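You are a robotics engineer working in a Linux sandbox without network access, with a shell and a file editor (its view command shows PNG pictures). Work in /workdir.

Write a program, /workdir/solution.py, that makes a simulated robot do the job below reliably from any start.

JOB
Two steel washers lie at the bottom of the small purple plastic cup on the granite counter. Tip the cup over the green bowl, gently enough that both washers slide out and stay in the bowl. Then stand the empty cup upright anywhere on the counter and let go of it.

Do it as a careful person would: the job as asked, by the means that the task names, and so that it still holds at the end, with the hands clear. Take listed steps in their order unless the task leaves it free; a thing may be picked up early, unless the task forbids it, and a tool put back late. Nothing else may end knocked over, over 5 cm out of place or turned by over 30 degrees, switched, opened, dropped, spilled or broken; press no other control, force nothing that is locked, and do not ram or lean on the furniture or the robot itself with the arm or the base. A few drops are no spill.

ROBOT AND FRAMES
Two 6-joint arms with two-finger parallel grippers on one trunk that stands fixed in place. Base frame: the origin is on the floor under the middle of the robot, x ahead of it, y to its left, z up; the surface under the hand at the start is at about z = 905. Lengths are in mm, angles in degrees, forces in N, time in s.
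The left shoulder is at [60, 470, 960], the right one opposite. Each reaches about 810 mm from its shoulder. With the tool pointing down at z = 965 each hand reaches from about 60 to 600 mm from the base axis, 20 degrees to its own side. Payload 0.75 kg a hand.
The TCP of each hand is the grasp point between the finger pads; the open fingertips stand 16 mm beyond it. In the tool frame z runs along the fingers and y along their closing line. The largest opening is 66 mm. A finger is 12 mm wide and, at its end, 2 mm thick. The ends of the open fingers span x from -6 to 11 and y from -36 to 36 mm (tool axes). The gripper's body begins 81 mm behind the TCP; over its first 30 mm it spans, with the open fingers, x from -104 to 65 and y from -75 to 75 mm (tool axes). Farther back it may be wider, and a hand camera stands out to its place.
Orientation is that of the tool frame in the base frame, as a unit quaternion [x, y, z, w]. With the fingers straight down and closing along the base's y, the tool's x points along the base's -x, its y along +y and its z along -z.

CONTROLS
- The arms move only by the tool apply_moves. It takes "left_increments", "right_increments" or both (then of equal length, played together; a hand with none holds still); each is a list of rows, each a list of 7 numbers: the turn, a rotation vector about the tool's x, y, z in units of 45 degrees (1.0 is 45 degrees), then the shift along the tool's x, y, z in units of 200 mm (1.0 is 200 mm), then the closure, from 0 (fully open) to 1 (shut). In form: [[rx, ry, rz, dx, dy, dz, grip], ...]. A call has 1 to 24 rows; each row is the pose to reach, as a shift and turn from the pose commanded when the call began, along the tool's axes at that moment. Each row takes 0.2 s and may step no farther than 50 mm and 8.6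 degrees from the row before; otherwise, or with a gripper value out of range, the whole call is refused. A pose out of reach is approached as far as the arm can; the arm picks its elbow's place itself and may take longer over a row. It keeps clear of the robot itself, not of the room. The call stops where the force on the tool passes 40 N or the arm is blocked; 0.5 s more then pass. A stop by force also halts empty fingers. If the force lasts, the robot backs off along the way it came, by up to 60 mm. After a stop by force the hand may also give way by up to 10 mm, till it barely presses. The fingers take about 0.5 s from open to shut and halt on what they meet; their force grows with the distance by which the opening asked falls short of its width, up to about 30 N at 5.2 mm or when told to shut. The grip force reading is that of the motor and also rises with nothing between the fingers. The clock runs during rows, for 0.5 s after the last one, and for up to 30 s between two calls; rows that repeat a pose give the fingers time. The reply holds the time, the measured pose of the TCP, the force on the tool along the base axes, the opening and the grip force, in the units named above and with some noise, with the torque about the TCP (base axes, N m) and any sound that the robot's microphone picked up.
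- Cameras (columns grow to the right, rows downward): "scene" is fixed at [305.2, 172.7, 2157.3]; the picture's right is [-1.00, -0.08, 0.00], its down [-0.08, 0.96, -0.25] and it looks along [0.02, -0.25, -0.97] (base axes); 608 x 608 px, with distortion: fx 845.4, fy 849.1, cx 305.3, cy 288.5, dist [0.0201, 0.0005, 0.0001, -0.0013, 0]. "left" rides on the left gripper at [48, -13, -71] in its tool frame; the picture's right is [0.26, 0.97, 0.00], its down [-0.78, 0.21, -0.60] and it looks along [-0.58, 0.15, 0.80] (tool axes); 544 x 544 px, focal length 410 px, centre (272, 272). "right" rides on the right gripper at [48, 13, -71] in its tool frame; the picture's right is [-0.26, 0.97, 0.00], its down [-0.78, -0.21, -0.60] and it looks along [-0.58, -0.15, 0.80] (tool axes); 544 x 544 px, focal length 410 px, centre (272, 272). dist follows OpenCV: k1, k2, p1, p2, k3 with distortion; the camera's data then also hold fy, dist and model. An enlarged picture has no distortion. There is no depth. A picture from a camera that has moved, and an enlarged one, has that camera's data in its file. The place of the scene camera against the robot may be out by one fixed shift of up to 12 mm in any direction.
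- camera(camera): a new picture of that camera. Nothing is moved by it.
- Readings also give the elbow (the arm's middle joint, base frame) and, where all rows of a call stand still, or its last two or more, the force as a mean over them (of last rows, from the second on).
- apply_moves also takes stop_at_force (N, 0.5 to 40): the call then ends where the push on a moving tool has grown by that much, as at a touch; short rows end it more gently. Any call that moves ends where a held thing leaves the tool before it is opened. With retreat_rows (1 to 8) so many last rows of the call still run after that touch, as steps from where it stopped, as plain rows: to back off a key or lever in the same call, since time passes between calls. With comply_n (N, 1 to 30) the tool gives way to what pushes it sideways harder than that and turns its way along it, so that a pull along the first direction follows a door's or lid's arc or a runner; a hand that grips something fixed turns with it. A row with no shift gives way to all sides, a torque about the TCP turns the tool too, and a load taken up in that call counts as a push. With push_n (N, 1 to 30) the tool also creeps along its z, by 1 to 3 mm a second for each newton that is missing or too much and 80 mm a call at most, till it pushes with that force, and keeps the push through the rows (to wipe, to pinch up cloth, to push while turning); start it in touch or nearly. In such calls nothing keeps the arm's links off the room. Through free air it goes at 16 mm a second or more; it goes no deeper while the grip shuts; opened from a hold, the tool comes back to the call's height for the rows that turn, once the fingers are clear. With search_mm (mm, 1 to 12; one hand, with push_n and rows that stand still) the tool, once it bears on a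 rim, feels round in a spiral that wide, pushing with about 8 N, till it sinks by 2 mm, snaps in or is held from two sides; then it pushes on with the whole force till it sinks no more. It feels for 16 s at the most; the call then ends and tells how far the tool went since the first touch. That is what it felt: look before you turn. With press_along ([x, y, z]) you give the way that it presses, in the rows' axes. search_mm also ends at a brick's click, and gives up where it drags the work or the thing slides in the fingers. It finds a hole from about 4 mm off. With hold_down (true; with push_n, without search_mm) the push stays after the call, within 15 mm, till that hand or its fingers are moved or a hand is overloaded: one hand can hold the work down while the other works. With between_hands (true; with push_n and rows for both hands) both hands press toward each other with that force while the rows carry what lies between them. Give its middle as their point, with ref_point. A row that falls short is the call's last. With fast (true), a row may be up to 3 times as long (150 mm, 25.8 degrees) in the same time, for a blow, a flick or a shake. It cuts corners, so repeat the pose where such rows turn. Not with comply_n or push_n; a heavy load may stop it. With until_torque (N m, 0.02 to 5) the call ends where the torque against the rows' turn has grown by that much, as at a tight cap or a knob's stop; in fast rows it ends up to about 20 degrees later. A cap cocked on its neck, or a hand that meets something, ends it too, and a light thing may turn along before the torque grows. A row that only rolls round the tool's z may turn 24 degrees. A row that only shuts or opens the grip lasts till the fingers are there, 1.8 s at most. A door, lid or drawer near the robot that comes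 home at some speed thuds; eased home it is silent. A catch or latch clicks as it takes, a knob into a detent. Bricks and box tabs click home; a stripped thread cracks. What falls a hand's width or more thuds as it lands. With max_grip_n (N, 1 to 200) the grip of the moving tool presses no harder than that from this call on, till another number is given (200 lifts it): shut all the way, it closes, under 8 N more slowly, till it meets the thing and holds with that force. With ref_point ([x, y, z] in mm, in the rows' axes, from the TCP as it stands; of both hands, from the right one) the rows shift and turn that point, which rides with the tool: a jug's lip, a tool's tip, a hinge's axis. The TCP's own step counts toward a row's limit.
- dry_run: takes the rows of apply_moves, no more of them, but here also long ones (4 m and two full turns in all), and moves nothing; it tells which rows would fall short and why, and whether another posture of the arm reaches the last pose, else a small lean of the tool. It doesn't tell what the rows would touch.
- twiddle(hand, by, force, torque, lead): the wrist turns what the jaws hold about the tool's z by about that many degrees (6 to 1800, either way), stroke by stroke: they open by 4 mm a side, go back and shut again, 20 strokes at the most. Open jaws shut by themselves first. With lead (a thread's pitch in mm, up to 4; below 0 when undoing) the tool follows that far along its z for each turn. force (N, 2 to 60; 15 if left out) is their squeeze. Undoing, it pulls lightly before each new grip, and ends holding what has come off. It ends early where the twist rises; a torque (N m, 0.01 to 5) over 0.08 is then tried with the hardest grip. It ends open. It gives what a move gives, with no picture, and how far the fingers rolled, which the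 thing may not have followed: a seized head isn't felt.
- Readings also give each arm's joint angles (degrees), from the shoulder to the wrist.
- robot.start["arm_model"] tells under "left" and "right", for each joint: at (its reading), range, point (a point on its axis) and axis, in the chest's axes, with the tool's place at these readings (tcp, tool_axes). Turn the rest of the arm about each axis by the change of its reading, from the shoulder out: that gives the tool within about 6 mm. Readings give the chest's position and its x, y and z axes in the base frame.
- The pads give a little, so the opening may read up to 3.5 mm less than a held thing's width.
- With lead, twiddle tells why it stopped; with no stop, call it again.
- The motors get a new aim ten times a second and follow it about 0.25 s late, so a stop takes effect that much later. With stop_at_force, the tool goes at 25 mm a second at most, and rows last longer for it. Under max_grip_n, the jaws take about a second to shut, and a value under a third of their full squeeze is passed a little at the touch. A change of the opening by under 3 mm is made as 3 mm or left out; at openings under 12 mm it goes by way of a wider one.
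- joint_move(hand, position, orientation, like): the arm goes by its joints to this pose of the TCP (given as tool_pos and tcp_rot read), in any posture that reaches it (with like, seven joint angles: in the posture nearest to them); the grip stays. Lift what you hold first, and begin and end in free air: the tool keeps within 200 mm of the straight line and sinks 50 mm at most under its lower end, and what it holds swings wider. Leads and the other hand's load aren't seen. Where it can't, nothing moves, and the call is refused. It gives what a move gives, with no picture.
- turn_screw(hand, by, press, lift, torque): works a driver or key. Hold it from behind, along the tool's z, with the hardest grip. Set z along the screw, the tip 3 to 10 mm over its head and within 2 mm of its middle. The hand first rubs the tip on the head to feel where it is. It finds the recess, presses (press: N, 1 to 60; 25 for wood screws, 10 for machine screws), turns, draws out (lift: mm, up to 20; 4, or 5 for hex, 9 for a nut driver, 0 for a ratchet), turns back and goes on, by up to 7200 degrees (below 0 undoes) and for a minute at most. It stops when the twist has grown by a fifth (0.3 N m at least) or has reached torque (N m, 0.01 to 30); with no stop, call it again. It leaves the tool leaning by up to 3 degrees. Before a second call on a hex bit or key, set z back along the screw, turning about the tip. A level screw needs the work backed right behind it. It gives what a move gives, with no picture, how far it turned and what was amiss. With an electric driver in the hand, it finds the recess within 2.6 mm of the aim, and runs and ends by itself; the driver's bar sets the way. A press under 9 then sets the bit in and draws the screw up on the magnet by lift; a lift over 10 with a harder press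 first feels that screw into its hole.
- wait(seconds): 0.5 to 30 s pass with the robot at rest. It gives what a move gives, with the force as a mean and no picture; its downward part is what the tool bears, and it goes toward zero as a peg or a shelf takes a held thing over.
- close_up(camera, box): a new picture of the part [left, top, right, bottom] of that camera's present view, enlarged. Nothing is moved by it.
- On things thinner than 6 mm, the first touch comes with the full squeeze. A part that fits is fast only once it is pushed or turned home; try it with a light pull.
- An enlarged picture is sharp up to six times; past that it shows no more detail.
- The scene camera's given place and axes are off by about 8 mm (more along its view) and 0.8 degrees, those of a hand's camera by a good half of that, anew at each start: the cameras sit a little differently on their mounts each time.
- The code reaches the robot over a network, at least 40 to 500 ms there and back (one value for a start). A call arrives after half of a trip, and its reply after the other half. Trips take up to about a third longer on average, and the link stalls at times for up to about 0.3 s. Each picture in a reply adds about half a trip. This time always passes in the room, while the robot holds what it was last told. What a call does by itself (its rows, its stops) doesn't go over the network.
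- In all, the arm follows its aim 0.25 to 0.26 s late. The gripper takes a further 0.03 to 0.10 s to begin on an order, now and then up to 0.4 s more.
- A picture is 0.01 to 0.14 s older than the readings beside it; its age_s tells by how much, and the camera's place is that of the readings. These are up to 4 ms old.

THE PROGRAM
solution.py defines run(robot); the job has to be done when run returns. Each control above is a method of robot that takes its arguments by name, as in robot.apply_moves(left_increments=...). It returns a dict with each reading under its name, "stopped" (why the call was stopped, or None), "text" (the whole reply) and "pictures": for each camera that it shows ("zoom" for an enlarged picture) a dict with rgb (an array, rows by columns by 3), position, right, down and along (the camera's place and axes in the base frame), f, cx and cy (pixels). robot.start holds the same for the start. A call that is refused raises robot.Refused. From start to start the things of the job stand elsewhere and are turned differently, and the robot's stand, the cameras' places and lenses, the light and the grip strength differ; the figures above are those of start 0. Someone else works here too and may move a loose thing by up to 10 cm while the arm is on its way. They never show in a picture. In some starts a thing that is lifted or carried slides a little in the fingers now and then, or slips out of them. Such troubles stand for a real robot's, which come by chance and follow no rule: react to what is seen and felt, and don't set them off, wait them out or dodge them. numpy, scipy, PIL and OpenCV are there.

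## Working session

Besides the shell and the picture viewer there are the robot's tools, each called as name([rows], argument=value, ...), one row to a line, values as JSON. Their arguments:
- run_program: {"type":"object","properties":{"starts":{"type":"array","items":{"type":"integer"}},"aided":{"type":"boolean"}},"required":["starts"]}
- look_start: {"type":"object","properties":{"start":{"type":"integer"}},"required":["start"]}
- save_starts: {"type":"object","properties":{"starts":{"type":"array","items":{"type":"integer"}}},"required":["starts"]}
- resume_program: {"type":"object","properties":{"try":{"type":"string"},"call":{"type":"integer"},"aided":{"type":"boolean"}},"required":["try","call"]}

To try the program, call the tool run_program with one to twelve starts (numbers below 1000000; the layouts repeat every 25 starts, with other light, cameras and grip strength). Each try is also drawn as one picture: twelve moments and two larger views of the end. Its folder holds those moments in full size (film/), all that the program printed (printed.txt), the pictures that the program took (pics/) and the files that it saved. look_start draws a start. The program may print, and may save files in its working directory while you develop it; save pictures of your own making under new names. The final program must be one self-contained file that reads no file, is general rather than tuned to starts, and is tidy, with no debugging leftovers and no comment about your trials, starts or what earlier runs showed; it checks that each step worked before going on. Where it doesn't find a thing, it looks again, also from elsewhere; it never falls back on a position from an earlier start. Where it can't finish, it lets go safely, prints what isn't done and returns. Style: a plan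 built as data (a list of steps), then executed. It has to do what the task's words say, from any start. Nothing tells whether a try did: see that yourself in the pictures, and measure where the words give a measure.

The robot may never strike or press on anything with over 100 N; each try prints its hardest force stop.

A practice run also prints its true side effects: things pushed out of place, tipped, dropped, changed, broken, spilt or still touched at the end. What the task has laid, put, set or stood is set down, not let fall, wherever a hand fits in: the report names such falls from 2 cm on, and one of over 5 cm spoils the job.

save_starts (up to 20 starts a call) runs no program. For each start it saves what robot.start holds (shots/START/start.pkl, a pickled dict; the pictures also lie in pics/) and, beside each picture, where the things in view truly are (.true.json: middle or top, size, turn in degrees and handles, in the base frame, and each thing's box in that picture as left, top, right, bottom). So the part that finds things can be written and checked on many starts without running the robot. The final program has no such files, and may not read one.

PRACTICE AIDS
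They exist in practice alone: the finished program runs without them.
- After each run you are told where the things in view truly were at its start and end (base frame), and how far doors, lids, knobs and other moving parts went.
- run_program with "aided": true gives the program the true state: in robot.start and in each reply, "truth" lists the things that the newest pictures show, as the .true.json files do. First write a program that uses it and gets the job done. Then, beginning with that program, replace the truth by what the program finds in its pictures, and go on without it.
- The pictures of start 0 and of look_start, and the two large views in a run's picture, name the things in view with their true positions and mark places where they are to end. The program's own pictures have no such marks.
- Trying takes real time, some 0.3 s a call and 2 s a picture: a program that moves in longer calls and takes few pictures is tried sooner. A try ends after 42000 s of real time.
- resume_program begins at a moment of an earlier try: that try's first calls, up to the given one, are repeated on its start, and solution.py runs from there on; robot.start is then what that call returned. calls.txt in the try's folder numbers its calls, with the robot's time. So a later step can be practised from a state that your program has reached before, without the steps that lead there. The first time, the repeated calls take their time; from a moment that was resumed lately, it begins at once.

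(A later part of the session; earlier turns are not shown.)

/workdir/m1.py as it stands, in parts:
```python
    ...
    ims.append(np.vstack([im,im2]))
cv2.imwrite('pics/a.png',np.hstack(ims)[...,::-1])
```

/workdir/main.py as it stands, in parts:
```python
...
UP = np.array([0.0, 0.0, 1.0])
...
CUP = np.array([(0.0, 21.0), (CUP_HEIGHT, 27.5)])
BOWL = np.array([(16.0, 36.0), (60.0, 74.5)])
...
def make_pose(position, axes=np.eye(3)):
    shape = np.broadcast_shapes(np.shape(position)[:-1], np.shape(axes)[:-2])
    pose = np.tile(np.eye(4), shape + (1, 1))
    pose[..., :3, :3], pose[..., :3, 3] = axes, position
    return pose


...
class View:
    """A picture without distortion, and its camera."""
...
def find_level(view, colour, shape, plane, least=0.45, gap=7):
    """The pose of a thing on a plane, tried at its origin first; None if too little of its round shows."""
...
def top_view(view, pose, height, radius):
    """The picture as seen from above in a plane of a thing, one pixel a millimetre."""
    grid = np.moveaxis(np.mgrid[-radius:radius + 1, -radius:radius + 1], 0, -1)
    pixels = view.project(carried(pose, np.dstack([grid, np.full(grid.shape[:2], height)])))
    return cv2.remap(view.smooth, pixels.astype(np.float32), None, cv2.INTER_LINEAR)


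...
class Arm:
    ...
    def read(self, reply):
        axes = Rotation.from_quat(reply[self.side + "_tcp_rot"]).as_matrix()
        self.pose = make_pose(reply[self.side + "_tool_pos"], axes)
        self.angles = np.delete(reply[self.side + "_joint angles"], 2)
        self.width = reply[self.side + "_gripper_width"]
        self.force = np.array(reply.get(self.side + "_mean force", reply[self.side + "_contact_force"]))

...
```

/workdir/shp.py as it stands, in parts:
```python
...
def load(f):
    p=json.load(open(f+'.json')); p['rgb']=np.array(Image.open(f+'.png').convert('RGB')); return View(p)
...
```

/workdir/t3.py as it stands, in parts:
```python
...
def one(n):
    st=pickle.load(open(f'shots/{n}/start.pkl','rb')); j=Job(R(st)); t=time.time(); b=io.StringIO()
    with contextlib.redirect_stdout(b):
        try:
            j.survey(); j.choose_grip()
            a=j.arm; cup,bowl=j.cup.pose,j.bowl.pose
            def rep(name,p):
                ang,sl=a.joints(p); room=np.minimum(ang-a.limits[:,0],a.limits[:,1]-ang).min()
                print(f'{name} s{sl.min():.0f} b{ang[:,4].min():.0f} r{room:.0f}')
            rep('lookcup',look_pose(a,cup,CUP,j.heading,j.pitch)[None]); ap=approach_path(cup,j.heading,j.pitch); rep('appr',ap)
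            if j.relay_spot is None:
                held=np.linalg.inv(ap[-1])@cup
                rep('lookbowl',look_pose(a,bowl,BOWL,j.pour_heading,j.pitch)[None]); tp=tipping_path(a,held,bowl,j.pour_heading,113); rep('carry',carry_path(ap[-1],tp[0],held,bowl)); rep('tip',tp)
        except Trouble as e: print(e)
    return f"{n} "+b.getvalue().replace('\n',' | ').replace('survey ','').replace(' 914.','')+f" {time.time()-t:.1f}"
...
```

run_program(starts=[22,35,17,27,30,32,100,101,102,103,104,105], aided=true)

```text
start 22: the program ran to its end; ended at 111 s after 64 calls; force stops 0; side effects: none; picture: runs/009_start22/film.png
truly, at the start (base frame, mm): toy cup middle [395.0, 140.0, 957.0], turned -90.0 degrees; cereal bowl middle [432.0, -29.0, 944.0], turned -103.0 degrees; washer middle [395.0, 140.0, 921.0], turned -90.0 degrees; granite counter top [530.0, 0.0, 914.0], turned -90.0 degrees
truly, at the end (base frame, mm): toy cup middle [396.0, 141.0, 957.0], turned -105.0 degrees; cereal bowl middle [432.0, -29.0, 944.0], turned -103.0 degrees; washer middle [435.0, -22.0, 932.0], turned 173.0 degrees; washer middle [419.0, -21.0, 931.0], turned 103.0 degrees; granite counter top [530.0, 0.0, 914.0], turned -90.0 degrees
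truly, parts that move: narrow cabinet drawer slides from 0 (shut) to 400 (open) mm: 0 at the start, 0 to 0 on the way, 0 at the end
Done: both washers are in the bowl and the empty cup stands on the counter.

start 35: the program ran to its end; ended at 164 s after 97 calls; force stops 0; side effects: none; picture: runs/009_start35/film.png
truly, at the start (base frame, mm): toy cup middle [544.0, 90.0, 957.0], turned -90.0 degrees; cereal bowl middle [546.0, -102.0, 944.0], turned -2.0 degrees; washer middle [544.0, 90.0, 921.0], turned -90.0 degrees; granite counter top [480.0, -50.0, 914.0], turned -90.0 degrees; narrow cabinet drawer middle [481.0, 337.0, 775.0], slid to 0.0 (shut 0.0, open 400.0)
truly, at the end (base frame, mm): toy cup middle [416.0, 0.0, 957.0], turned -94.0 degrees; cereal bowl middle [546.0, -102.0, 944.0], turned -2.0 degrees; washer middle [542.0, -105.0, 932.0], turned 81.0 degrees; washer middle [532.0, -117.0, 931.0], turned 65.0 degrees; granite counter top [480.0, -50.0, 914.0], turned -90.0 degrees
truly, parts that move: narrow cabinet drawer slides from 0 (shut) to 400 (open) mm: 0 at the start, 0 to 0 on the way, 0 at the end
Done: both washers are in the bowl and the empty cup stands on the counter.

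start 17: the program ran to its end; ended at 157 s after 99 calls; force stops 0; side effects: none; picture: runs/009_start17/film.png
truly, at the start (base frame, mm): toy cup middle [500.0, -52.0, 957.0], turned -90.0 degrees; cereal bowl middle [423.0, -176.0, 944.0], turned -97.0 degrees; granite counter top [580.0, -50.0, 914.0], turned -90.0 degrees
truly, at the end (base frame, mm): toy cup middle [413.0, -16.0, 957.0], turned -106.0 degrees; cereal bowl middle [423.0, -176.0, 944.0], turned -97.0 degrees; washer middle [430.0, -176.0, 931.0], turned 104.0 degrees; washer middle [407.0, -188.0, 931.0], turned 36.0 degrees; granite counter top [580.0, -50.0, 914.0], turned -90.0 degrees; dishwasher start button middle [376.0, -375.0, 835.0], slid to -0.0 (shut 0.0, open 3.0)
truly, parts that move: narrow cabinet drawer slides from 0 (shut) to 400 (open) mm: 0 at the start, 0 to 0 on the way, 0 at the end; dishwasher start button slides from 0 (shut) to 3 (open) mm: -0 at the start, -0 to -0 on the way, -0 at the end
Done: both washers are in the bowl and the empty cup stands on the counter.

start 27: the program ran to its end; ended at 208 s after 134 calls; force stops 0; side effects: toy cup tipped; toy cup was dropped, not set down; picture: runs/009_start27/film.png
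truly, at the start (base frame, mm): toy cup middle [450.0, 140.0, 957.0], turned -90.0 degrees; cereal bowl middle [438.0, -112.0, 944.0], turned -132.0 degrees; granite counter top [580.0, 0.0, 914.0], turned -90.0 degrees; dishwasher start button middle [376.0, -325.0, 835.0], slid to -0.0 (shut 0.0, open 3.0)
truly, at the end (base frame, mm): toy cup middle [168.0, 146.0, 70.0], turned 62.0 degrees; cereal bowl middle [438.0, -112.0, 944.0], turned -132.0 degrees; granite counter top [580.0, 0.0, 914.0], turned -90.0 degrees; narrow cabinet drawer middle [581.0, 387.0, 775.0], slid to 0.0 (shut 0.0, open 400.0)
truly, parts that move: dishwasher start button slides from 0 (shut) to 3 (open) mm: -0 at the start, -0 to -0 on the way, -0 at the end; narrow cabinet drawer slides from 0 (shut) to 400 (open) mm: 0 at the start, 0 to 0 on the way, 0 at the end
Could not let go of the cup: the hand camera does not show the cup.
Could not find the cup and the bowl: no picture shows the cup standing on the counter.
Could not find the cup and the bowl: no picture shows the cup standing on the counter.
Could not find the cup and the bowl: no picture shows the cup standing on the counter.
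Could not find the cup and the bowl: no picture shows the cup standing on the counter.
Could not find the cup and the bowl: no picture shows the cup standing on the counter.
Could not find the cup and the bowl: no picture shows the cup standing on the counter.
Not done: the cup has not been tipped over the bowl; the cup has not been seen empty; no washer has been seen in the bowl; the cup has not been seen standing free on the counter.

start 30: the program ran to its end; ended at 89 s after 66 calls; force stops 0; side effects: none; picture: runs/009_start30/film.png
truly, at the start (base frame, mm): toy cup middle [545.0, 90.0, 957.0], turned -90.0 degrees; cereal bowl middle [483.0, -58.0, 944.0], turned 9.0 degrees; washer middle [545.0, 90.0, 921.0], turned -90.0 degrees; granite counter top [530.0, -50.0, 914.0], turned -90.0 degrees
truly, at the end (base frame, mm): toy cup middle [548.0, 89.0, 957.0], turned -93.0 degrees; cereal bowl middle [483.0, -58.0, 944.0], turned 8.0 degrees; washer middle [473.0, -66.0, 932.0], turned -31.0 degrees; washer middle [466.0, -82.0, 931.0], turned -79.0 degrees; granite counter top [530.0, -50.0, 914.0], turned -90.0 degrees
truly, parts that move: narrow cabinet drawer slides from 0 (shut) to 400 (open) mm: 0 at the start, 0 to 0 on the way, 0 at the end
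Done: both washers are in the bowl and the empty cup stands on the counter.

start 32: the program ran to its end; ended at 214 s after 176 calls; force stops 0; side effects: toy cup is still touched; toy cup does not stay where it was left; picture: runs/009_start32/film.png
truly, at the start (base frame, mm): toy cup middle [500.0, 52.0, 957.0], turned -90.0 degrees; cereal bowl middle [427.0, -131.0, 944.0], turned -87.0 degrees; washer middle [500.0, 52.0, 921.0], turned -90.0 degrees; granite counter top [580.0, -50.0, 914.0], turned -90.0 degrees; dishwasher start button middle [376.0, -375.0, 835.0], slid to -0.0 (shut 0.0, open 3.0)
truly, at the end (base frame, mm): toy cup middle [275.0, 79.0, 916.0], turned -56.0 degrees; cereal bowl middle [427.0, -131.0, 944.0], turned -87.0 degrees; washer middle [413.0, -158.0, 933.0], turned -37.0 degrees; washer middle [410.0, -145.0, 931.0], turned 81.0 degrees; granite counter top [580.0, -50.0, 914.0], turned -90.0 degrees; narrow cabinet drawer middle [581.0, 337.0, 775.0], slid to 0.0 (shut 0.0, open 400.0)
truly, parts that move: dishwasher start button slides from 0 (shut) to 3 (open) mm: -0 at the start, -0 to -0 on the way, -0 at the end; narrow cabinet drawer slides from 0 (shut) to 400 (open) mm: 0 at the start, 0 to 0 on the way, 0 at the end
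Could not set the cup down: nothing was felt under the hand.
Could not set the cup down: nothing was felt under the hand.
Could not set the cup down: nothing was felt under the hand.
Could not set the cup down: nothing was felt under the hand.
Not done: the cup has not been seen empty; no washer has been seen in the bowl; the cup has not been seen standing free on the counter; the hands could not be brought clear.

start 100: the program ran to its end; ended at 93 s after 62 calls; force stops 0; side effects: none; picture: runs/009_start100/film.png
truly, at the start (base frame, mm): toy cup middle [354.0, 140.0, 957.0], turned -90.0 degrees; cereal bowl middle [432.0, -173.0, 944.0], turned 159.0 degrees; washer middle [354.0, 140.0, 921.0], turned -90.0 degrees; granite counter top [480.0, 0.0, 914.0], turned -90.0 degrees
truly, at the end (base frame, mm): toy cup middle [355.0, 139.0, 957.0], turned -75.0 degrees; cereal bowl middle [432.0, -173.0, 944.0], turned 159.0 degrees; washer middle [404.0, -178.0, 933.0], turned 72.0 degrees; granite counter top [480.0, 0.0, 914.0], turned -90.0 degrees
Done: both washers are in the bowl and the empty cup stands on the counter.

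start 101: the program ran to its end; ended at 90 s after 63 calls; force stops 0; side effects: none; picture: runs/009_start101/film.png
truly, at the start (base frame, mm): toy cup middle [500.0, -74.0, 957.0], turned -90.0 degrees; cereal bowl middle [539.0, -238.0, 944.0], turned -95.0 degrees; washer middle [500.0, -74.0, 921.0], turned -90.0 degrees; granite counter top [580.0, -50.0, 914.0], turned -90.0 degrees; dishwasher start button middle [376.0, -375.0, 835.0], slid to -0.0 (shut 0.0, open 3.0)
truly, at the end (base frame, mm): toy cup middle [502.0, -71.0, 957.0], turned -89.0 degrees; cereal bowl middle [539.0, -238.0, 944.0], turned -95.0 degrees; washer middle [510.0, -241.0, 933.0], turned 171.0 degrees; washer middle [511.0, -236.0, 931.0], turned 158.0 degrees; granite counter top [580.0, -50.0, 914.0], turned -90.0 degrees; dishwasher start button middle [376.0, -375.0, 835.0], slid to -0.0 (shut 0.0, open 3.0)
truly, parts that move: dishwasher start button slides from 0 (shut) to 3 (open) mm: -0 at the start, -0 to -0 on the way, -0 at the end; garbage disposal switch turns from -24 (shut) to 24 (open) degrees: -24 at the start, -24 to -24 on the way, -24 at the end
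Done: both washers are in the bowl and the empty cup stands on the counter.

start 102: the program ran to its end; ended at 104 s after 67 calls; force stops 0; side effects: none; picture: runs/009_start102/film.png
truly, at the start (base frame, mm): toy cup middle [450.0, 140.0, 957.0], turned -90.0 degrees; cereal bowl middle [438.0, -112.0, 944.0], turned -132.0 degrees; washer middle [450.0, 140.0, 921.0], turned -90.0 degrees; granite counter top [580.0, 0.0, 914.0], turned -90.0 degrees; dishwasher start button middle [376.0, -325.0, 835.0], slid to -0.0 (shut 0.0, open 3.0)
truly, at the end (base frame, mm): toy cup middle [451.0, 137.0, 957.0], turned -97.0 degrees; cereal bowl middle [438.0, -112.0, 944.0], turned -132.0 degrees; washer middle [429.0, -85.0, 933.0], turned 17.0 degrees; washer middle [428.0, -92.0, 931.0], turned 38.0 degrees; granite counter top [580.0, 0.0, 914.0], turned -90.0 degrees; dishwasher start button middle [376.0, -325.0, 835.0], slid to -0.0 (shut 0.0, open 3.0)
truly, parts that move: dishwasher start button slides from 0 (shut) to 3 (open) mm: -0 at the start, -0 to -0 on the way, -0 at the end; narrow cabinet drawer slides from 0 (shut) to 400 (open) mm: 0 at the start, 0 to 0 on the way, 0 at the end
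Done: both washers are in the bowl and the empty cup stands on the counter.

start 103: the program ran to its end; ended at 101 s after 67 calls; force stops 0; side effects: none; picture: runs/009_start103/film.png
truly, at the start (base frame, mm): toy cup middle [450.0, 132.0, 957.0], turned -90.0 degrees; cereal bowl middle [443.0, -60.0, 944.0], turned -169.0 degrees; washer middle [450.0, 132.0, 921.0], turned -90.0 degrees; granite counter top [530.0, -150.0, 914.0], turned -90.0 degrees; toaster cancel button middle [566.0, 649.0, 961.0], slid to -0.0 (shut 0.0, open 3.0); toaster lever middle [655.0, 685.0, 1023.0], slid to -0.0 (shut 0.0, open 60.0)
truly, at the end (base frame, mm): toy cup middle [454.0, 134.0, 957.0], turned -74.0 degrees; cereal bowl middle [443.0, -60.0, 944.0], turned -169.0 degrees; washer middle [450.0, -70.0, 931.0], turned 70.0 degrees; washer middle [427.0, -55.0, 931.0], turned -17.0 degrees; granite counter top [530.0, -150.0, 914.0], turned -90.0 degrees
truly, parts that move: toaster cancel button slides from 0 (shut) to 3 (open) mm: -0 at the start, -0 to -0 on the way, -0 at the end; toaster lever slides from 0 (shut) to 60 (open) mm: -0 at the start, -0 to -0 on the way, -0 at the end; narrow cabinet drawer slides from 0 (shut) to 400 (open) mm: 0 at the start, 0 to 0 on the way, 0 at the end
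Done: both washers are in the bowl and the empty cup stands on the counter.

start 104: the program ran to its end; ended at 167 s after 97 calls; force stops 0; side effects: none; picture: runs/009_start104/film.png
truly, at the start (base frame, mm): toy cup middle [450.0, 197.0, 957.0], turned -90.0 degrees; cereal bowl middle [490.0, -118.0, 944.0], turned 162.0 degrees; washer middle [450.0, 197.0, 921.0], turned -90.0 degrees; granite counter top [530.0, -50.0, 914.0], turned -90.0 degrees
truly, at the end (base frame, mm): toy cup middle [373.0, 70.0, 957.0], turned -98.0 degrees; cereal bowl middle [490.0, -118.0, 944.0], turned 162.0 degrees; washer middle [480.0, -115.0, 931.0], turned -93.0 degrees; washer middle [469.0, -136.0, 931.0], turned 149.0 degrees; granite counter top [530.0, -50.0, 914.0], turned -90.0 degrees
truly, parts that move: narrow cabinet drawer slides from 0 (shut) to 400 (open) mm: 0 at the start, 0 to 0 on the way, 0 at the end
Done: both washers are in the bowl and the empty cup stands on the counter.

start 105: the program ran to its end; ended at 106 s after 66 calls; force stops 0; side effects: none; picture: runs/009_start105/film.png
truly, at the start (base frame, mm): toy cup middle [545.0, 90.0, 957.0], turned -90.0 degrees; cereal bowl middle [483.0, -58.0, 944.0], turned 9.0 degrees; washer middle [545.0, 90.0, 921.0], turned -90.0 degrees; granite counter top [530.0, -50.0, 914.0], turned -90.0 degrees
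truly, at the end (base frame, mm): toy cup middle [548.0, 89.0, 957.0], turned -92.0 degrees; cereal bowl middle [483.0, -58.0, 944.0], turned 8.0 degrees; washer middle [489.0, -64.0, 931.0], turned -119.0 degrees; washer middle [491.0, -87.0, 931.0], turned -111.0 degrees; granite counter top [530.0, -50.0, 914.0], turned -90.0 degrees
truly, parts that move: narrow cabinet drawer slides from 0 (shut) to 400 (open) mm: 0 at the start, 0 to 0 on the way, 0 at the end
Done: both washers are in the bowl and the empty cup stands on the counter.
```

View /workdir/runs/009_start27/film.png

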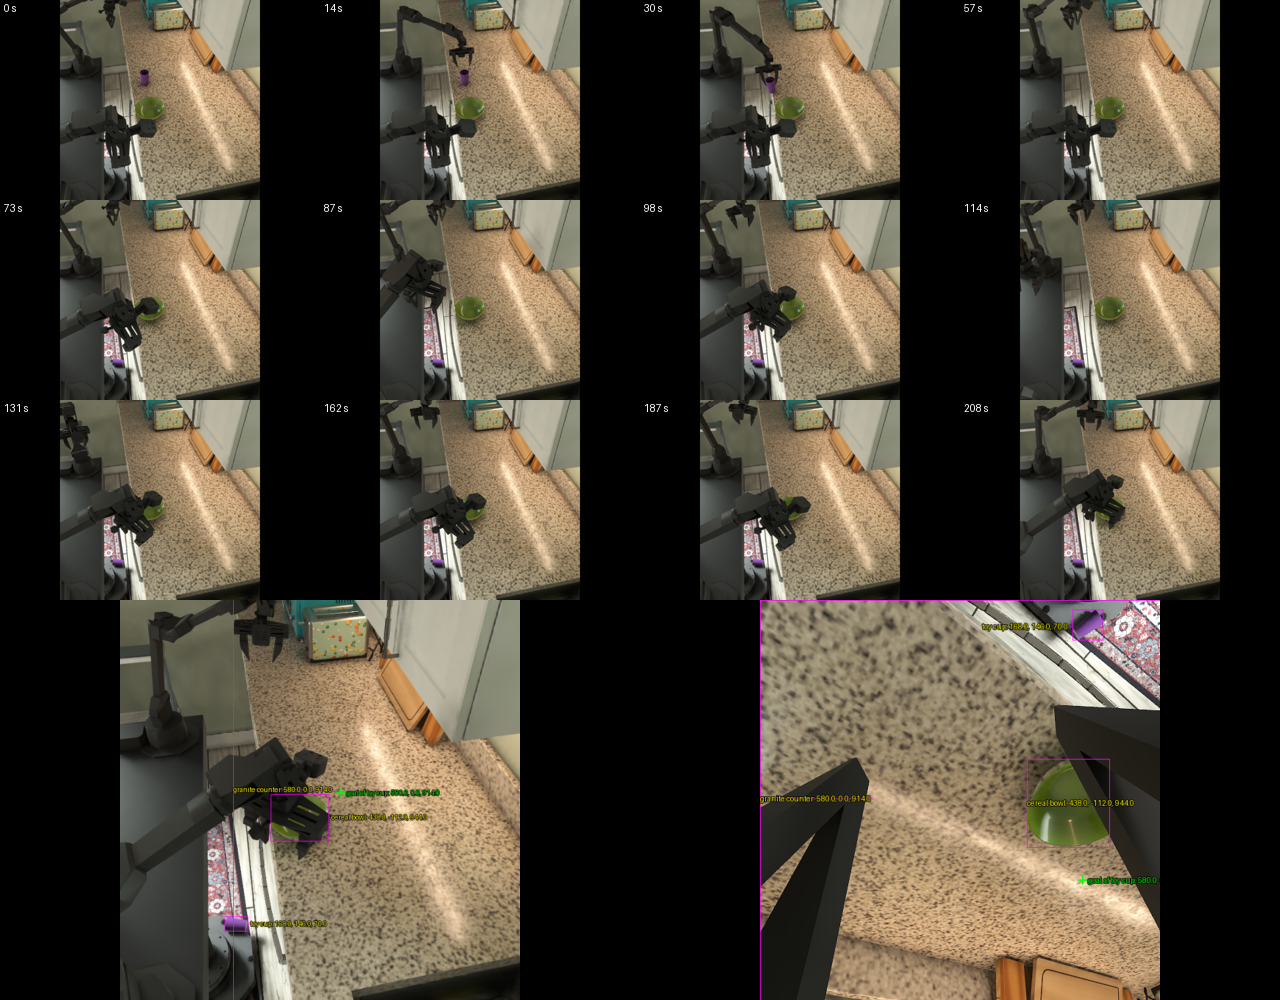

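```bash
cd /workdir; head -70 runs/009_start27/out.txt | cut -c1-220; echo; grep -v "^  #" runs/009_start32/out.txt | cut -c1-200 | head -90
```

```text
== find the cup and the bowl
survey [449.9 131.4 914. ] [ 437.9 -121.8  914. ]
== choose a grip
plan 4.6 left [-96.  33.] [359.9  86.4 914. ]
== look into the cup
  #2 t8.9 l n21 z1076.1 Fz-2.5 w66.0   t[450,140,957,0] c[438,-112,944,0]
mount [0.4 0.4 4.1]
cup [450.4 141.  994.8] [-3.3 -1.1 57.2] [ 0.6  9.6 -4.2]
empty False
== close in on the cup
  #5 t12.0 l n7 z1063.8 Fz0.9 w66.0   t[450,140,957,0] c[438,-112,944,0] w[450,140,921,0]
cup [444.9 140.7 992. ] [-2.5 -0.6 57.2] [-5.5 -0.3 -2.9]
  #7 t14.3 l n6 z1003.2 Fz5.9 w66.0   t[450,140,957,0] c[438,-112,944,0] w[450,140,921,0]
cup [441.  138.  993.9] [-1.9 -1.  57.3] [-3.9 -2.7  1.9]
  #10 t16.7 l n4 z981.7 Fz5.5 w66.0   t[450,140,957,0] c[438,-112,944,0]
cup [442.  137.8 995.9] [-2.7 -0.  57.2] [ 1.1 -0.2  2. ]
  #12 t18.4 l n3 z967.7 Fz0.8 w66.0   t[450,140,957,0] c[438,-112,944,0]
cup [442.9 137.1 997. ] [-2.8 -1.2 57.2] [ 0.8 -0.7  1.1]
== pick up the cup
  #14 t21.8 l n5 z967.7 Fz0.89 w49.2   t[449,140,957,0] c[438,-112,944,0] w[449,140,919,0] w[449,140,921,0]
held [ 26.3   0.5 -13.6] [ 48.6   0.5 -30.3] centre [444.3 137.9 954.6] 3.3
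  #16 t23.9 l n5 z986.4 Fz-10.4 w49.2   t[448,140,976,0] c[438,-112,944,0] w[448,140,938,0] w[448,140,940,0]
held [ 26.4   1.  -13.8] [ 48.5   0.5 -30.5] centre [442.9 138.1 973.6] 3.5
== move the cup within reach
  #19 t27.5 l n10 z988.8 Fz-2.1 w49.2   t[363,88,977,1] c[438,-112,944,0] w[363,88,940,1] w[363,88,942,1]
held [ 26.2   0.8 -14.1] [ 48.6   0.  -30.4] centre [357.2  86.  975.8] 3.7
  #21 t29.8 l n6 z971.5 Fz5.3 w49.2   t[364,87,960,2] c[438,-112,944,0] w[364,88,922,2] w[364,88,924,2]
  #22 t30.9 l n2 z969.7 Fz5.1 w49.2   t[364,87,958,2] c[438,-112,944,0] w[364,88,920,2] w[364,88,922,2]
  #23 t32.0 l n2 z969.2 Fz6.6 w49.2   t[364,87,957,2] c[438,-112,944,0] w[364,88,920,2] w[364,88,922,2]
  #24 t33.1 l n2 z968.9 Fz7.0 w49.2   t[364,86,957,1] c[438,-112,944,0] w[365,87,919,1] w[365,87,921,1]
  #25 t34.2 l n2 z968.8 Fz9.6 w49.2   t[364,86,957,1] c[438,-112,944,0] w[365,87,919,1] w[365,87,921,1]
  #26 t35.1 l n1 z968.3 Fz4.8 w49.2   t[364,86,957,1] c[438,-112,944,0] w[365,87,919,1] w[365,86,921,1]
held [ 26.4   1.  -14.2] [ 48.3   0.4 -30.8] centre [358.1  84.  955.6] 3.7
== let go of the cup
  #28 t37.5 l n5 z967.3 Fz2.81 w66.0   t[359,86,956,8] c[438,-112,944,0] w[364,86,919,8] w[364,86,921,8]
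  #29 t41.5 l n16 z1063.3 Fz-8.9 w66.0  ['heard: thud, thud'] t[168,146,70,86] c[438,-112,944,0] w[158,146,53,166] w[132,153,53,166]
Could not let go of the cup: the hand camera does not show the cup.
== free the hand
  #31 t46.0 l n16 z1157.9 Fz-8.3 w66.0   t[168,146,70,86] c[438,-112,944,0]
== park the left arm
  #32 t50.9 l n21 z1181.2 Fz-9.4 w66.0   t[168,146,70,86] c[438,-112,944,0]
== park the right arm
== find the cup and the bowl
  #34 t53.9 l n9 z1218.8 Fz-16.4 w66.0   t[168,146,70,86] c[438,-112,944,0]
mount [0.4 1.1 6.3]
  #37 t56.8 l n20 z1230.2 Fz-20.7 w66.0   c[438,-112,944,0]
mount [0.4 0.7 5.9]
  #40 t58.8 l n13 z1230.1 Fz-14.3 w66.0   c[438,-112,944,0]
  #41 t61.9 l n12 z1183.1 Fz12.6 w66.0   c[438,-112,944,0]
  #42 t64.5 r n9 z1217.4 Fz-16.3 w66.0   c[438,-112,944,0]
mount [-1.9 -0.4 -4.4]
  #45 t67.8 r n20 z1230.2 Fz-18.6 w66.0   t[168,146,70,86] c[438,-112,944,0]
mount [-1.9 -0.4 -4.5]
  #48 t69.8 r n13 z1230.3 Fz10.5 w66.0   t[168,146,70,86] c[438,-112,944,0]
  #49 t73.0 r n12 z1179.7 Fz13.4 w66.0   t[168,146,70,86] c[438,-112,944,0]
Could not find the cup and the bowl: no picture shows the cup standing on the counter.
== park the left arm
== park the right arm
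== find the cup and the bowl
  #51 t76.0 l n9 z1222.7 Fz-16.0 w66.0   t[168,146,70,86] c[438,-112,944,0]
mount [0.8 0.7 5.5]
  #54 t78.9 l n20 z1227.8 Fz-18.3 w66.0   t[168,146,70,86] c[438,-112,944,0]
mount [0.8 0.4 5.6]
  #57 t80.9 l n13 z1230.7 Fz-18.5 w66.0   t[168,146,70,86] c[438,-112,944,0]
  #58 t84.0 l n12 z1188.4 Fz13.1 w66.0   t[168,146,70,86] c[438,-112,944,0]
  #59 t86.5 r n9 z1221.5 Fz-17.1 w66.0   t[168,146,70,86] c[438,-112,944,0]
mount [-1.5 -0.7 -4.1]
  #62 t89.3 r n20 z1227.7 Fz-18.4 w66.0   t[168,146,70,86] c[438,-112,944,0]
mount [-1.5 -0.4 -4.9]
  #65 t91.5 r n13 z1226.6 Fz-11.1 w66.0   t[168,146,70,86] c[438,-112,944,0]

== find the cup and the bowl
survey [497.2  56.9 914. ] [ 425.  -124.5  914. ]
== choose a grip
plan 4.6 left [-1.4 33. ] [407.2  56.9 914. ]
== look into the cup
mount [-1.9 -1.5 -6.4]
cup [498.6  60.6 994.3] [ 3.4 -0.  57.2] [ 1.4  3.7 -4.7]
empty False
== close in on the cup
mount [-1.5 -1.1 -6.4]
cup [499.   60.3 990.8] [ 3.8 -0.2 57.2] [ 0.4 -0.3 -3.5]
cup [502.   61.6 992. ] [ 3.7 -0.2 57.2] [3.  1.3 1.2]
cup [502.8  61.3 994. ] [ 3.1  0.  57.2] [ 0.9 -0.2  2. ]
cup [503.3  61.3 995.5] [ 2.7 -0.  57.2] [ 0.5 -0.   1.5]
== pick up the cup
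held [ 25.6   0.2 -15.3] [ 47.7   0.5 -31.7] centre [501.5  59.6 953.2] 2.6
held [ 25.2   0.3 -15.1] [ 47.7   0.4 -31.8] centre [500.9  64.  972. ] 2.7
== move the cup within reach
held [ 25.8   0.  -15.5] [ 47.7   0.6 -31.7] centre [410.7  55.5 978.2] 2.7
held [ 25.9   0.  -15.2] [ 48.3   0.8 -30.9] centre [409.   54.5 952.7] 3.3
== let go of the cup
mount [-1.9 -0.8 -6. ]
cup [405.9  54.1 991.2] [ 4.2 -0.6 57.1] [-5.4  0.  -4. ]
== park the left arm
== park the right arm
== find the cup and the bowl
survey [407.5  54.4 914. ] [ 421.4 -120.7  914. ]
== choose a grip
plan 0.5 right [26.5 33. ] 2
== look into the bowl
mount [-3.4  1.1 -1.5]
bowl [ 413.8 -136.2  964.3] [ 5.4 -1.9 57. ] [ -7.6 -15.5  -9.7]
mount [-3.4  0.  -1.5]
bowl [ 413.9 -136.2  963.9] [ 4.9 -1.9 57.1] [ 0.1  0.  -0.4]
steel 0.0
== look into the cup
mount [-3.8  1.5 -1.5]
cup [403.8  38.1 996.1] [ 4.7 -1.3 57.1] [ 9.  -2.8  7. ]
empty False
== close in on the cup
mount [-3.4  0.4 -1.5]
cup [403.1  38.6 994. ] [ 4.9 -1.4 57.1] [-0.8  0.5 -2.1]
cup [407.8  35.4 993. ] [ 4.8 -1.2 57.1] [ 4.7 -3.2 -1. ]
cup [410.3  34.3 995.3] [ 4.6 -1.5 57.1] [ 2.5 -1.1  2.3]
cup [411.7  33.8 997.4] [ 4.2 -1.7 57.1] [ 1.4 -0.5  2.1]
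== pick up the cup
held [ 24.4  -0.7 -15.5] [ 47.8  -0.8 -31.7] centre [408.   36.  955.4] 4.2
held [ 25.   -0.4 -15.7] [ 47.6  -0.8 -31.9] centre [405.8  35.8 972.3] 4.0
== carry the cup to the bowl
pour (0.43653847080469155, 1.6354853404049834) [ 408.7 -134.2  904.1]
held [ 14.   -0.1 -15.8] [ 39.4  -0.2 -41.6] centre [ 413.  -138.1 1020.7] 7.8
under [ 3.2 -0.8 -0.3]
== tip the cup
held [ 12.9   1.2 -19.3] [ 36.3   0.2 -44.3] centre [ 431.4 -110.9 1010.2] 54.2
held [ 11.6   1.7 -22. ] [ 33.8   1.5 -46.3] centre [ 443.7 -113.7 1011.6] 68.9
held [  9.8   2.4 -24.1] [ 29.2   4.4 -49.1] centre [ 449.4 -123.   999.7] 80.8
held [  9.8   1.5 -24.7] [ 29.    4.2 -49.3] centre [ 451.6 -141.3 1022.8] 99.0
held [  8.2   1.3 -23.7] [ 30.7   2.5 -48.3] centre [ 411.1 -137.1 1038.2] 8.5
== set the cup down
held [  5.1   1.2 -25.3] [ 29.3   1.7 -49.2] centre [272.2  77.6 974.6] 5.5
Could not set the cup down: nothing was felt under the hand.
== set the cup down
held [  5.1   0.8 -26. ] [ 29.1   1.2 -49.3] centre [275.7  78.3 976.6] 5.2
Could not set the cup down: nothing was felt under the hand.
== set the cup down
held [  5.6   0.7 -25.7] [ 29.4   0.8 -49.2] centre [275.2  78.9 977.5] 5.4
Could not set the cup down: nothing was felt under the hand.
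== set the cup down
held [  5.3   0.7 -25.8] [ 29.    1.1 -49.4] centre [273.9  77.4 973.5] 5.3
Could not set the cup down: nothing was felt under the hand.
Not done: the cup has not been seen empty; no washer has been seen in the bowl; the cup has not been seen standing free on the counter; the hands could not be brought clear.
```

```bash
cd /workdir; for d in runs/00[789]*; do echo -n "$d: "; grep "^held" $d/out.txt | python3 -c "
import sys,re,numpy as np
o=[]
for l in sys.stdin:
    v=[float(x) for x in re.findall(r'-?\d+\.?\d*',l)]
    o.append('%.0f'%np.degrees(np.arctan2(-v[5],v[3])))
print(' '.join(o))"; done
python3 - <<'E'
import pickle,json,numpy as np,cv2
from main import *
ims=[]
for n in [0,1,2,7,17,27,32,35,22,30,4,15]:
    st=pickle.load(open(f'shots/{n}/start.pkl','rb')); v=View(st['pictures']['scene'])
    t=top_view(v,make_pose([450,0,914.]),0,250)[::-1,::-1]
    t=np.ascontiguousarray(t.astype(np.uint8)); cv2.putText(t,str(n),(3,14),0,.5,(255,255,0)); ims.append(cv2.resize(t,(400,400),interpolation=cv2.INTER_AREA))
cv2.imwrite('pics/a.png',np.vstack([np.hstack(ims[i:i+4]) for i in range(0,12,4)])[...,::-1])
E
ls shots/27 shots/27/pics; cat shots/27/pics/*scene.true.json | head -60
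```

```text
runs/007_start11: 34 39 40 39 33 42 43 42 45 45 44
runs/007_start12: 33 34 38 36 39 42 41
runs/007_start13: 32 32 31 32 31 33 32
runs/007_start14: 33 34 34 33 33 34 33
runs/007_start15: 32 33 32 33 33 34 31 32 32 31
runs/007_start16: 33 32 33 32 33 33 32
runs/007_start18: 32 32 32 32 32 32 31
runs/007_start2: 33 33 33 32 33 33 32
runs/007_start3: 31 47 46 47 48 48 49
runs/007_start6: 33 33 33 33 33 34 32
runs/007_start7: 33 33 33 33 33 33 32
runs/007_start9: 
runs/008_start19: 33 33 33 33 32 33 34 37 40 39
runs/008_start20: 33 33 33 33 33 32 32 33 33 32
runs/008_start21: 32 32 32 32 32 32 29 32 32 33
runs/008_start22: 
runs/008_start23: 33 34 39 39 39 38 38 39 39 38
runs/008_start24: 33 33 33 34 33 34 33 33 33 32
runs/008_start35: 33 33 33 33 33 34 33 33 33 32
runs/008_start42: 52 52 55 51 51 50 52 50 50 50
runs/008_start54: 32 31 32 31 33 33 33 33 33 32 32 33 33 32
runs/008_start61: 34 33 34 34 34 33 33 34 34 34
runs/008_start77: 31 31 32 31 32 32 33 33 33 32
runs/008_start9: 33 33 32 32 33 32 31 32 32 32
runs/009_start100: 33 33 34 33 33 33 32 34 34 34
runs/009_start101: 33 33 34 34 33 32 32 34 33 32
runs/009_start102: 33 33 36 36 36 36 34 40 39 38
runs/009_start103: 33 33 33 34 36 36 35 41 41 40
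runs/009_start104: 32 32 33 33 33 33 33 34 33 33 33 34 34 33
runs/009_start105: 33 33 33 33 33 33 33 33 33 32
runs/009_start17: 33 33 32 32 34 34 34 34 34 33 33 34 34 33
runs/009_start22: 33 33 33 34 33 34 33 33 30 30
runs/009_start27: 32 32 32 33
runs/009_start30: 32 32 32 32 31 31 32 32 32 32
runs/009_start32: 34 34 34 33 34 34 47 51 54 59 60 58 59 59 59 60
runs/009_start35: 33 33 33 33 33 33 33 34 34 34 33 33 34 33
shots/27:
pics
start.pkl

shots/27/pics:
000_left.json
000_left.png
000_left.true.json
000_right.json
000_right.png
000_right.true.json
000_scene.json
000_scene.png
000_scene.true.json
{"time_s": 0.0, "things": [{"name": "toy cup", "centre": [450.0, 140.0, 957.0], "size": [56.0, 53.0, 85.0], "yaw": -90.0, "tilt": 0, "foot_top_z": [914.0, 999.0], "box": [241, 211, 271, 261]}, {"name": "cereal bowl", "centre": [438.0, -112.0, 944.0], "size": [150.0, 150.0, 60.0], "yaw": -132.0, "tilt": 0, "foot_top_z": [914.0, 974.0], "box": [226, 294, 317, 364]}, {"name": "granite counter", "top": [580.0, 0.0, 914.0], "size": [960.0, 380.0], "yaw": -90.0, "box": [172, -36, 628, 613]}, {"name": "dishwasher start button", "centre": [376.0, -325.0, 835.0], "handles": [[373.0, -325.0, 835.0]], "moves": "slides", "axis": [1.0, 0.0, 0.0], "now": -0.0, "shut_open": [0.0, 3.0]}]}
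```

View /workdir/pics/a.png

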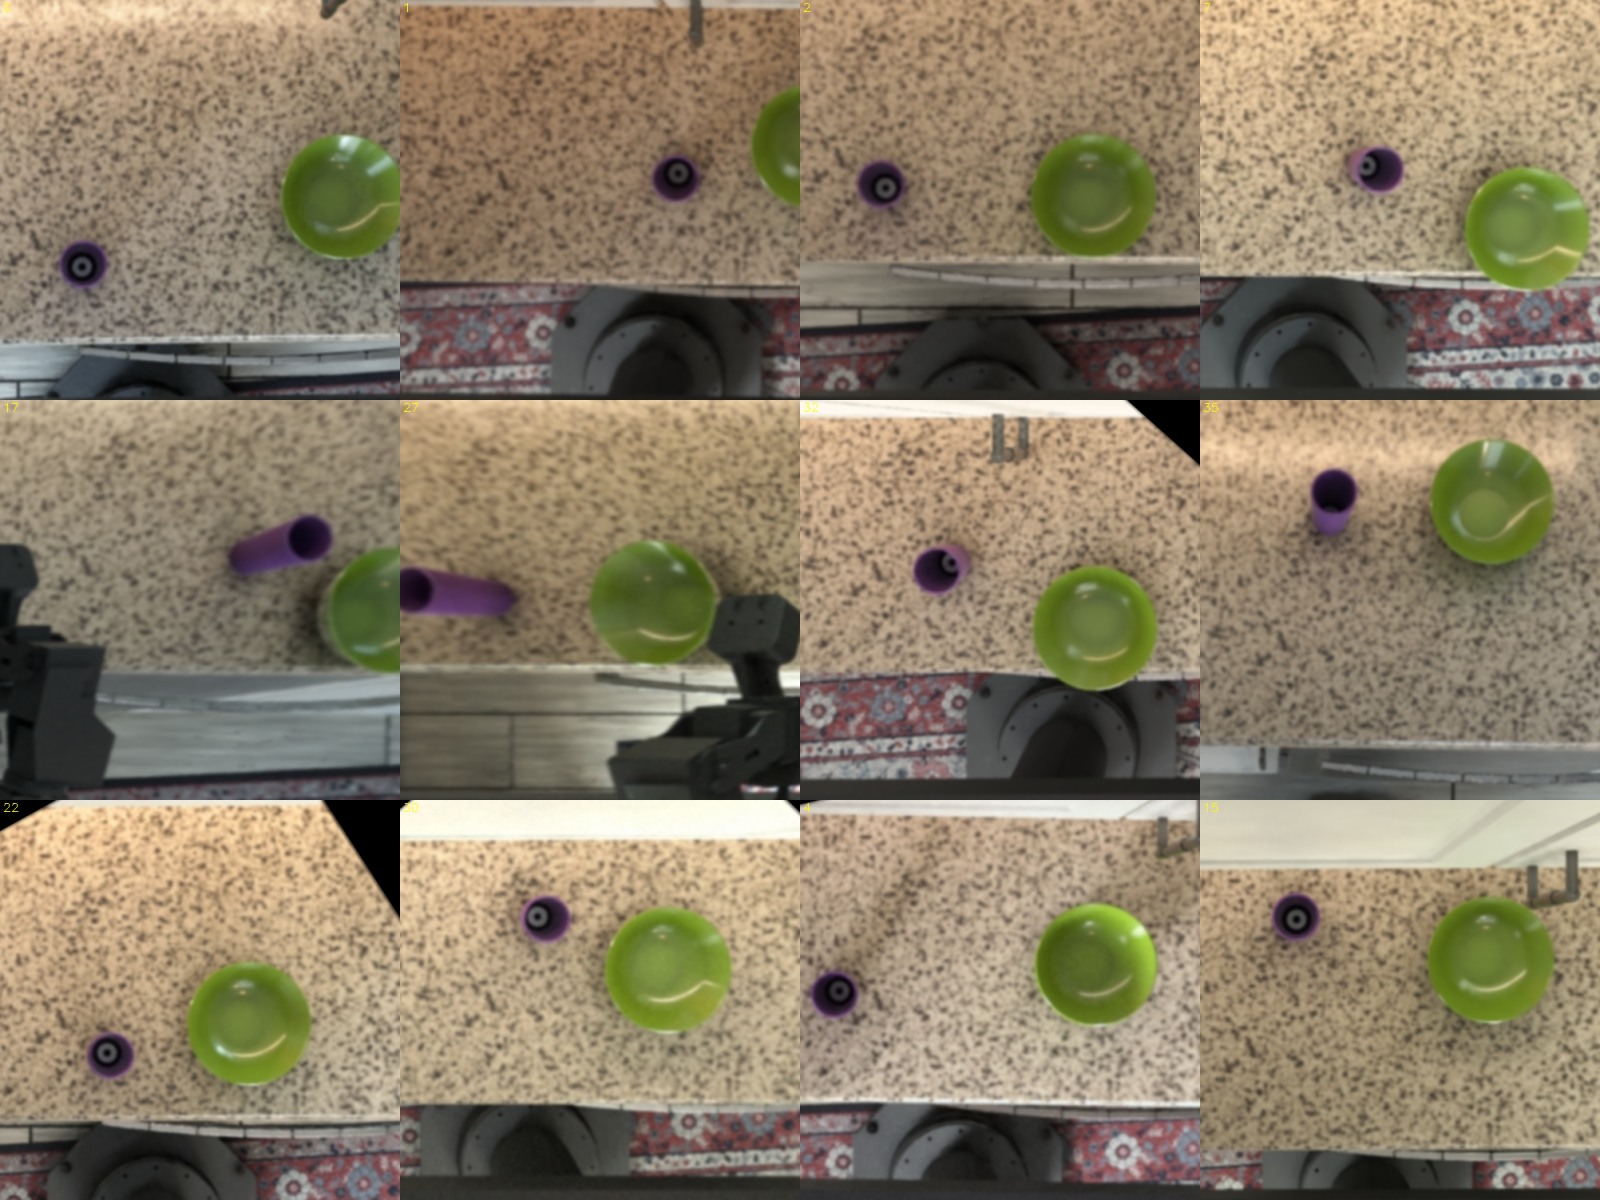

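```bash
cd /workdir; cat > b1.py <<'E'
import pickle,json,numpy as np,cv2
from main import *
def feats(view,point):
    patch=np.log(top_view(view,make_pose(point),0.0,60)[:120,:120]+15)
    grain=np.abs(np.gradient(patch[...,1]))
    cells=lambda im: cv2.resize(im,(3,3),interpolation=cv2.INTER_AREA).reshape(9,-1)
    return cells(patch), np.log(cells(np.dstack(grain))+1e-3)
rows=[]
for n in range(40):
    st=pickle.load(open(f'shots/{n}/start.pkl','rb')); v=View(st['pictures']['scene'])
    T={t['name']:t for t in json.load(open(f'shots/{n}/pics/000_scene.true.json'))['things']}
    edge=T['granite counter']['top'][0]-215
    cup=find_level(v,purple,CUP,make_pose(914*UP))[:3,3]; bowl=find_level(v,green,BOWL,make_pose(914*UP))[:3,3]
    off=np.array(T['toy cup']['centre'])-cup
    s=[np.median(f,axis=0) for f in feats(v,cup)]
    for x in range(230,560,20):
        for y in range(-400,400,45):
            p=np.array([x,y,914.])
            c,g=[f-m for f,m in zip(feats(v,p),s)]
            rows.append((n,x+off[0]-edge,np.linalg.norm(p-bowl),np.linalg.norm(p-cup),abs(c).max(),np.ptp(c,axis=1).max(),g.min(),g.max(),x,y))
np.save('b1.npy',rows)
E
python3 b1.py; python3 - <<'E'
import numpy as np
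r=np.load('/workdir/b1.npy'); good=(r[:,1]>65)&(r[:,2]>150)&(r[:,3]>100); bad=r[:,1]<25
np.set_printoptions(precision=2,suppress=True)
for k in (4,5,6,7): print(k,np.percentile(r[good,k],[5,25,50,75,95]),np.percentile(r[bad,k],[0,1,5,25,50,95,99,100]))
for a,b,lo,hi in [(.5,.2,-9,9),(.5,.2,-.7,.5),(.4,.15,-.6,.4),(.5,.13,-.6,.4),(.4,.12,-.5,.35),(.35,.1,-.5,.3),(.4,.1,-.7,.4),(.4,.08,-.7,.4)]:
    ok=(r[:,4]<a)&(r[:,5]<b)&(r[:,6]>lo)&(r[:,7]<hi)
    print(a,b,lo,hi,'good',ok[good].mean().round(2),'worst start',min(ok[good&(r[:,0]==n)].mean() for n in range(40)).round(2),'bad',ok[bad].sum(),bad.sum(),np.unique(r[ok&bad,0]))
E
```

```text
Traceback (most recent call last):
  File "/workdir/b1.py", line 12, in <module>
    edge=T['granite counter']['top'][0]-215
         ~^^^^^^^^^^^^^^^^^^^
KeyError: 'granite counter'
Traceback (most recent call last):
  File "<stdin>", line 2, in <module>
FileNotFoundError: [Errno 2] No such file or directory: '/workdir/b1.npy'
```

```bash
cd /workdir; python3 - <<'E'
s=open('b1.py').read()
s=s.replace("T={t['name']:t for t in json.load(open(f'shots/{n}/pics/000_scene.true.json'))['things']}","T={t['name']:t for m in (n%25,n%25+25,n) if m<40 for c in ('left','right','scene') for t in json.load(open(f'shots/{m}/pics/000_{c}.true.json'))['things']}\n    if 'granite counter' not in T: print('skip',n); continue")
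open('b1.py','w').write(s)
E
python3 b1.py; cat > b2.py <<'E'
import numpy as np
r=np.load('/workdir/b1.npy'); good=(r[:,1]>65)&(r[:,2]>150)&(r[:,3]>100); bad=r[:,1]<25
np.set_printoptions(precision=2,suppress=True)
for k in (4,5,6,7): print(k,np.percentile(r[good,k],[5,25,50,75,95]),np.percentile(r[bad,k],[0,1,5,25,50,95,99,100]))
for a,b,lo,hi in [(.5,.2,-9,9),(.5,.2,-.7,.5),(.4,.15,-.6,.4),(.5,.13,-.6,.4),(.4,.12,-.5,.35),(.35,.1,-.5,.3),(.4,.1,-.7,.4),(.4,.08,-.7,.4)]:
    ok=(r[:,4]<a)&(r[:,5]<b)&(r[:,6]>lo)&(r[:,7]<hi)
    print(a,b,lo,hi,'good',ok[good].mean().round(2),'worst start',min(ok[good&(r[:,0]==n)].mean() for n in np.unique(r[:,0])).round(2),'bad',ok[bad].sum(),bad.sum(),np.unique(r[ok&bad,0]))
E
python3 b2.py
```

```text
skip 21
4 [0.15 0.21 0.28 0.38 2.29] [0.12 0.19 0.25 0.4  0.68 1.97 2.33 2.38]
5 [0.04 0.06 0.09 0.14 0.31] [0.07 0.1  0.13 0.19 0.23 0.37 0.63 0.84]
6 [-3.37 -0.59 -0.47 -0.38 -0.26] [-3.49 -3.4  -2.45 -1.82 -1.33 -0.28 -0.1   0.12]
7 [-0.16  0.    0.09  0.25  1.02] [-3.38 -3.07  0.06  0.46  0.71  1.16  1.37  1.76]
0.5 0.2 -9 9 good 0.77 worst start 0.02 bad 833 4104 [ 0.  2.  3.  4.  5.  6.  8.  9. 11. 12. 13. 14. 15. 16. 17. 18. 20. 22.
 23. 24. 26. 27. 28. 29. 30. 31. 32. 33. 34. 36. 37. 38. 39.]
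0.5 0.2 -0.7 0.5 good 0.71 worst start 0.0 bad 58 4104 [ 3.  4. 15. 16. 18. 20. 23. 24. 26. 30. 32.]
0.4 0.15 -0.6 0.4 good 0.62 worst start 0.0 bad 7 4104 [18. 26. 30.]
0.5 0.13 -0.6 0.4 good 0.6 worst start 0.0 bad 0 4104 []
0.4 0.12 -0.5 0.35 good 0.45 worst start 0.0 bad 0 4104 []
0.35 0.1 -0.5 0.3 good 0.38 worst start 0.0 bad 0 4104 []
0.4 0.1 -0.7 0.4 good 0.54 worst start 0.0 bad 0 4104 []
0.4 0.08 -0.7 0.4 good 0.42 worst start 0.0 bad 0 4104 []
```

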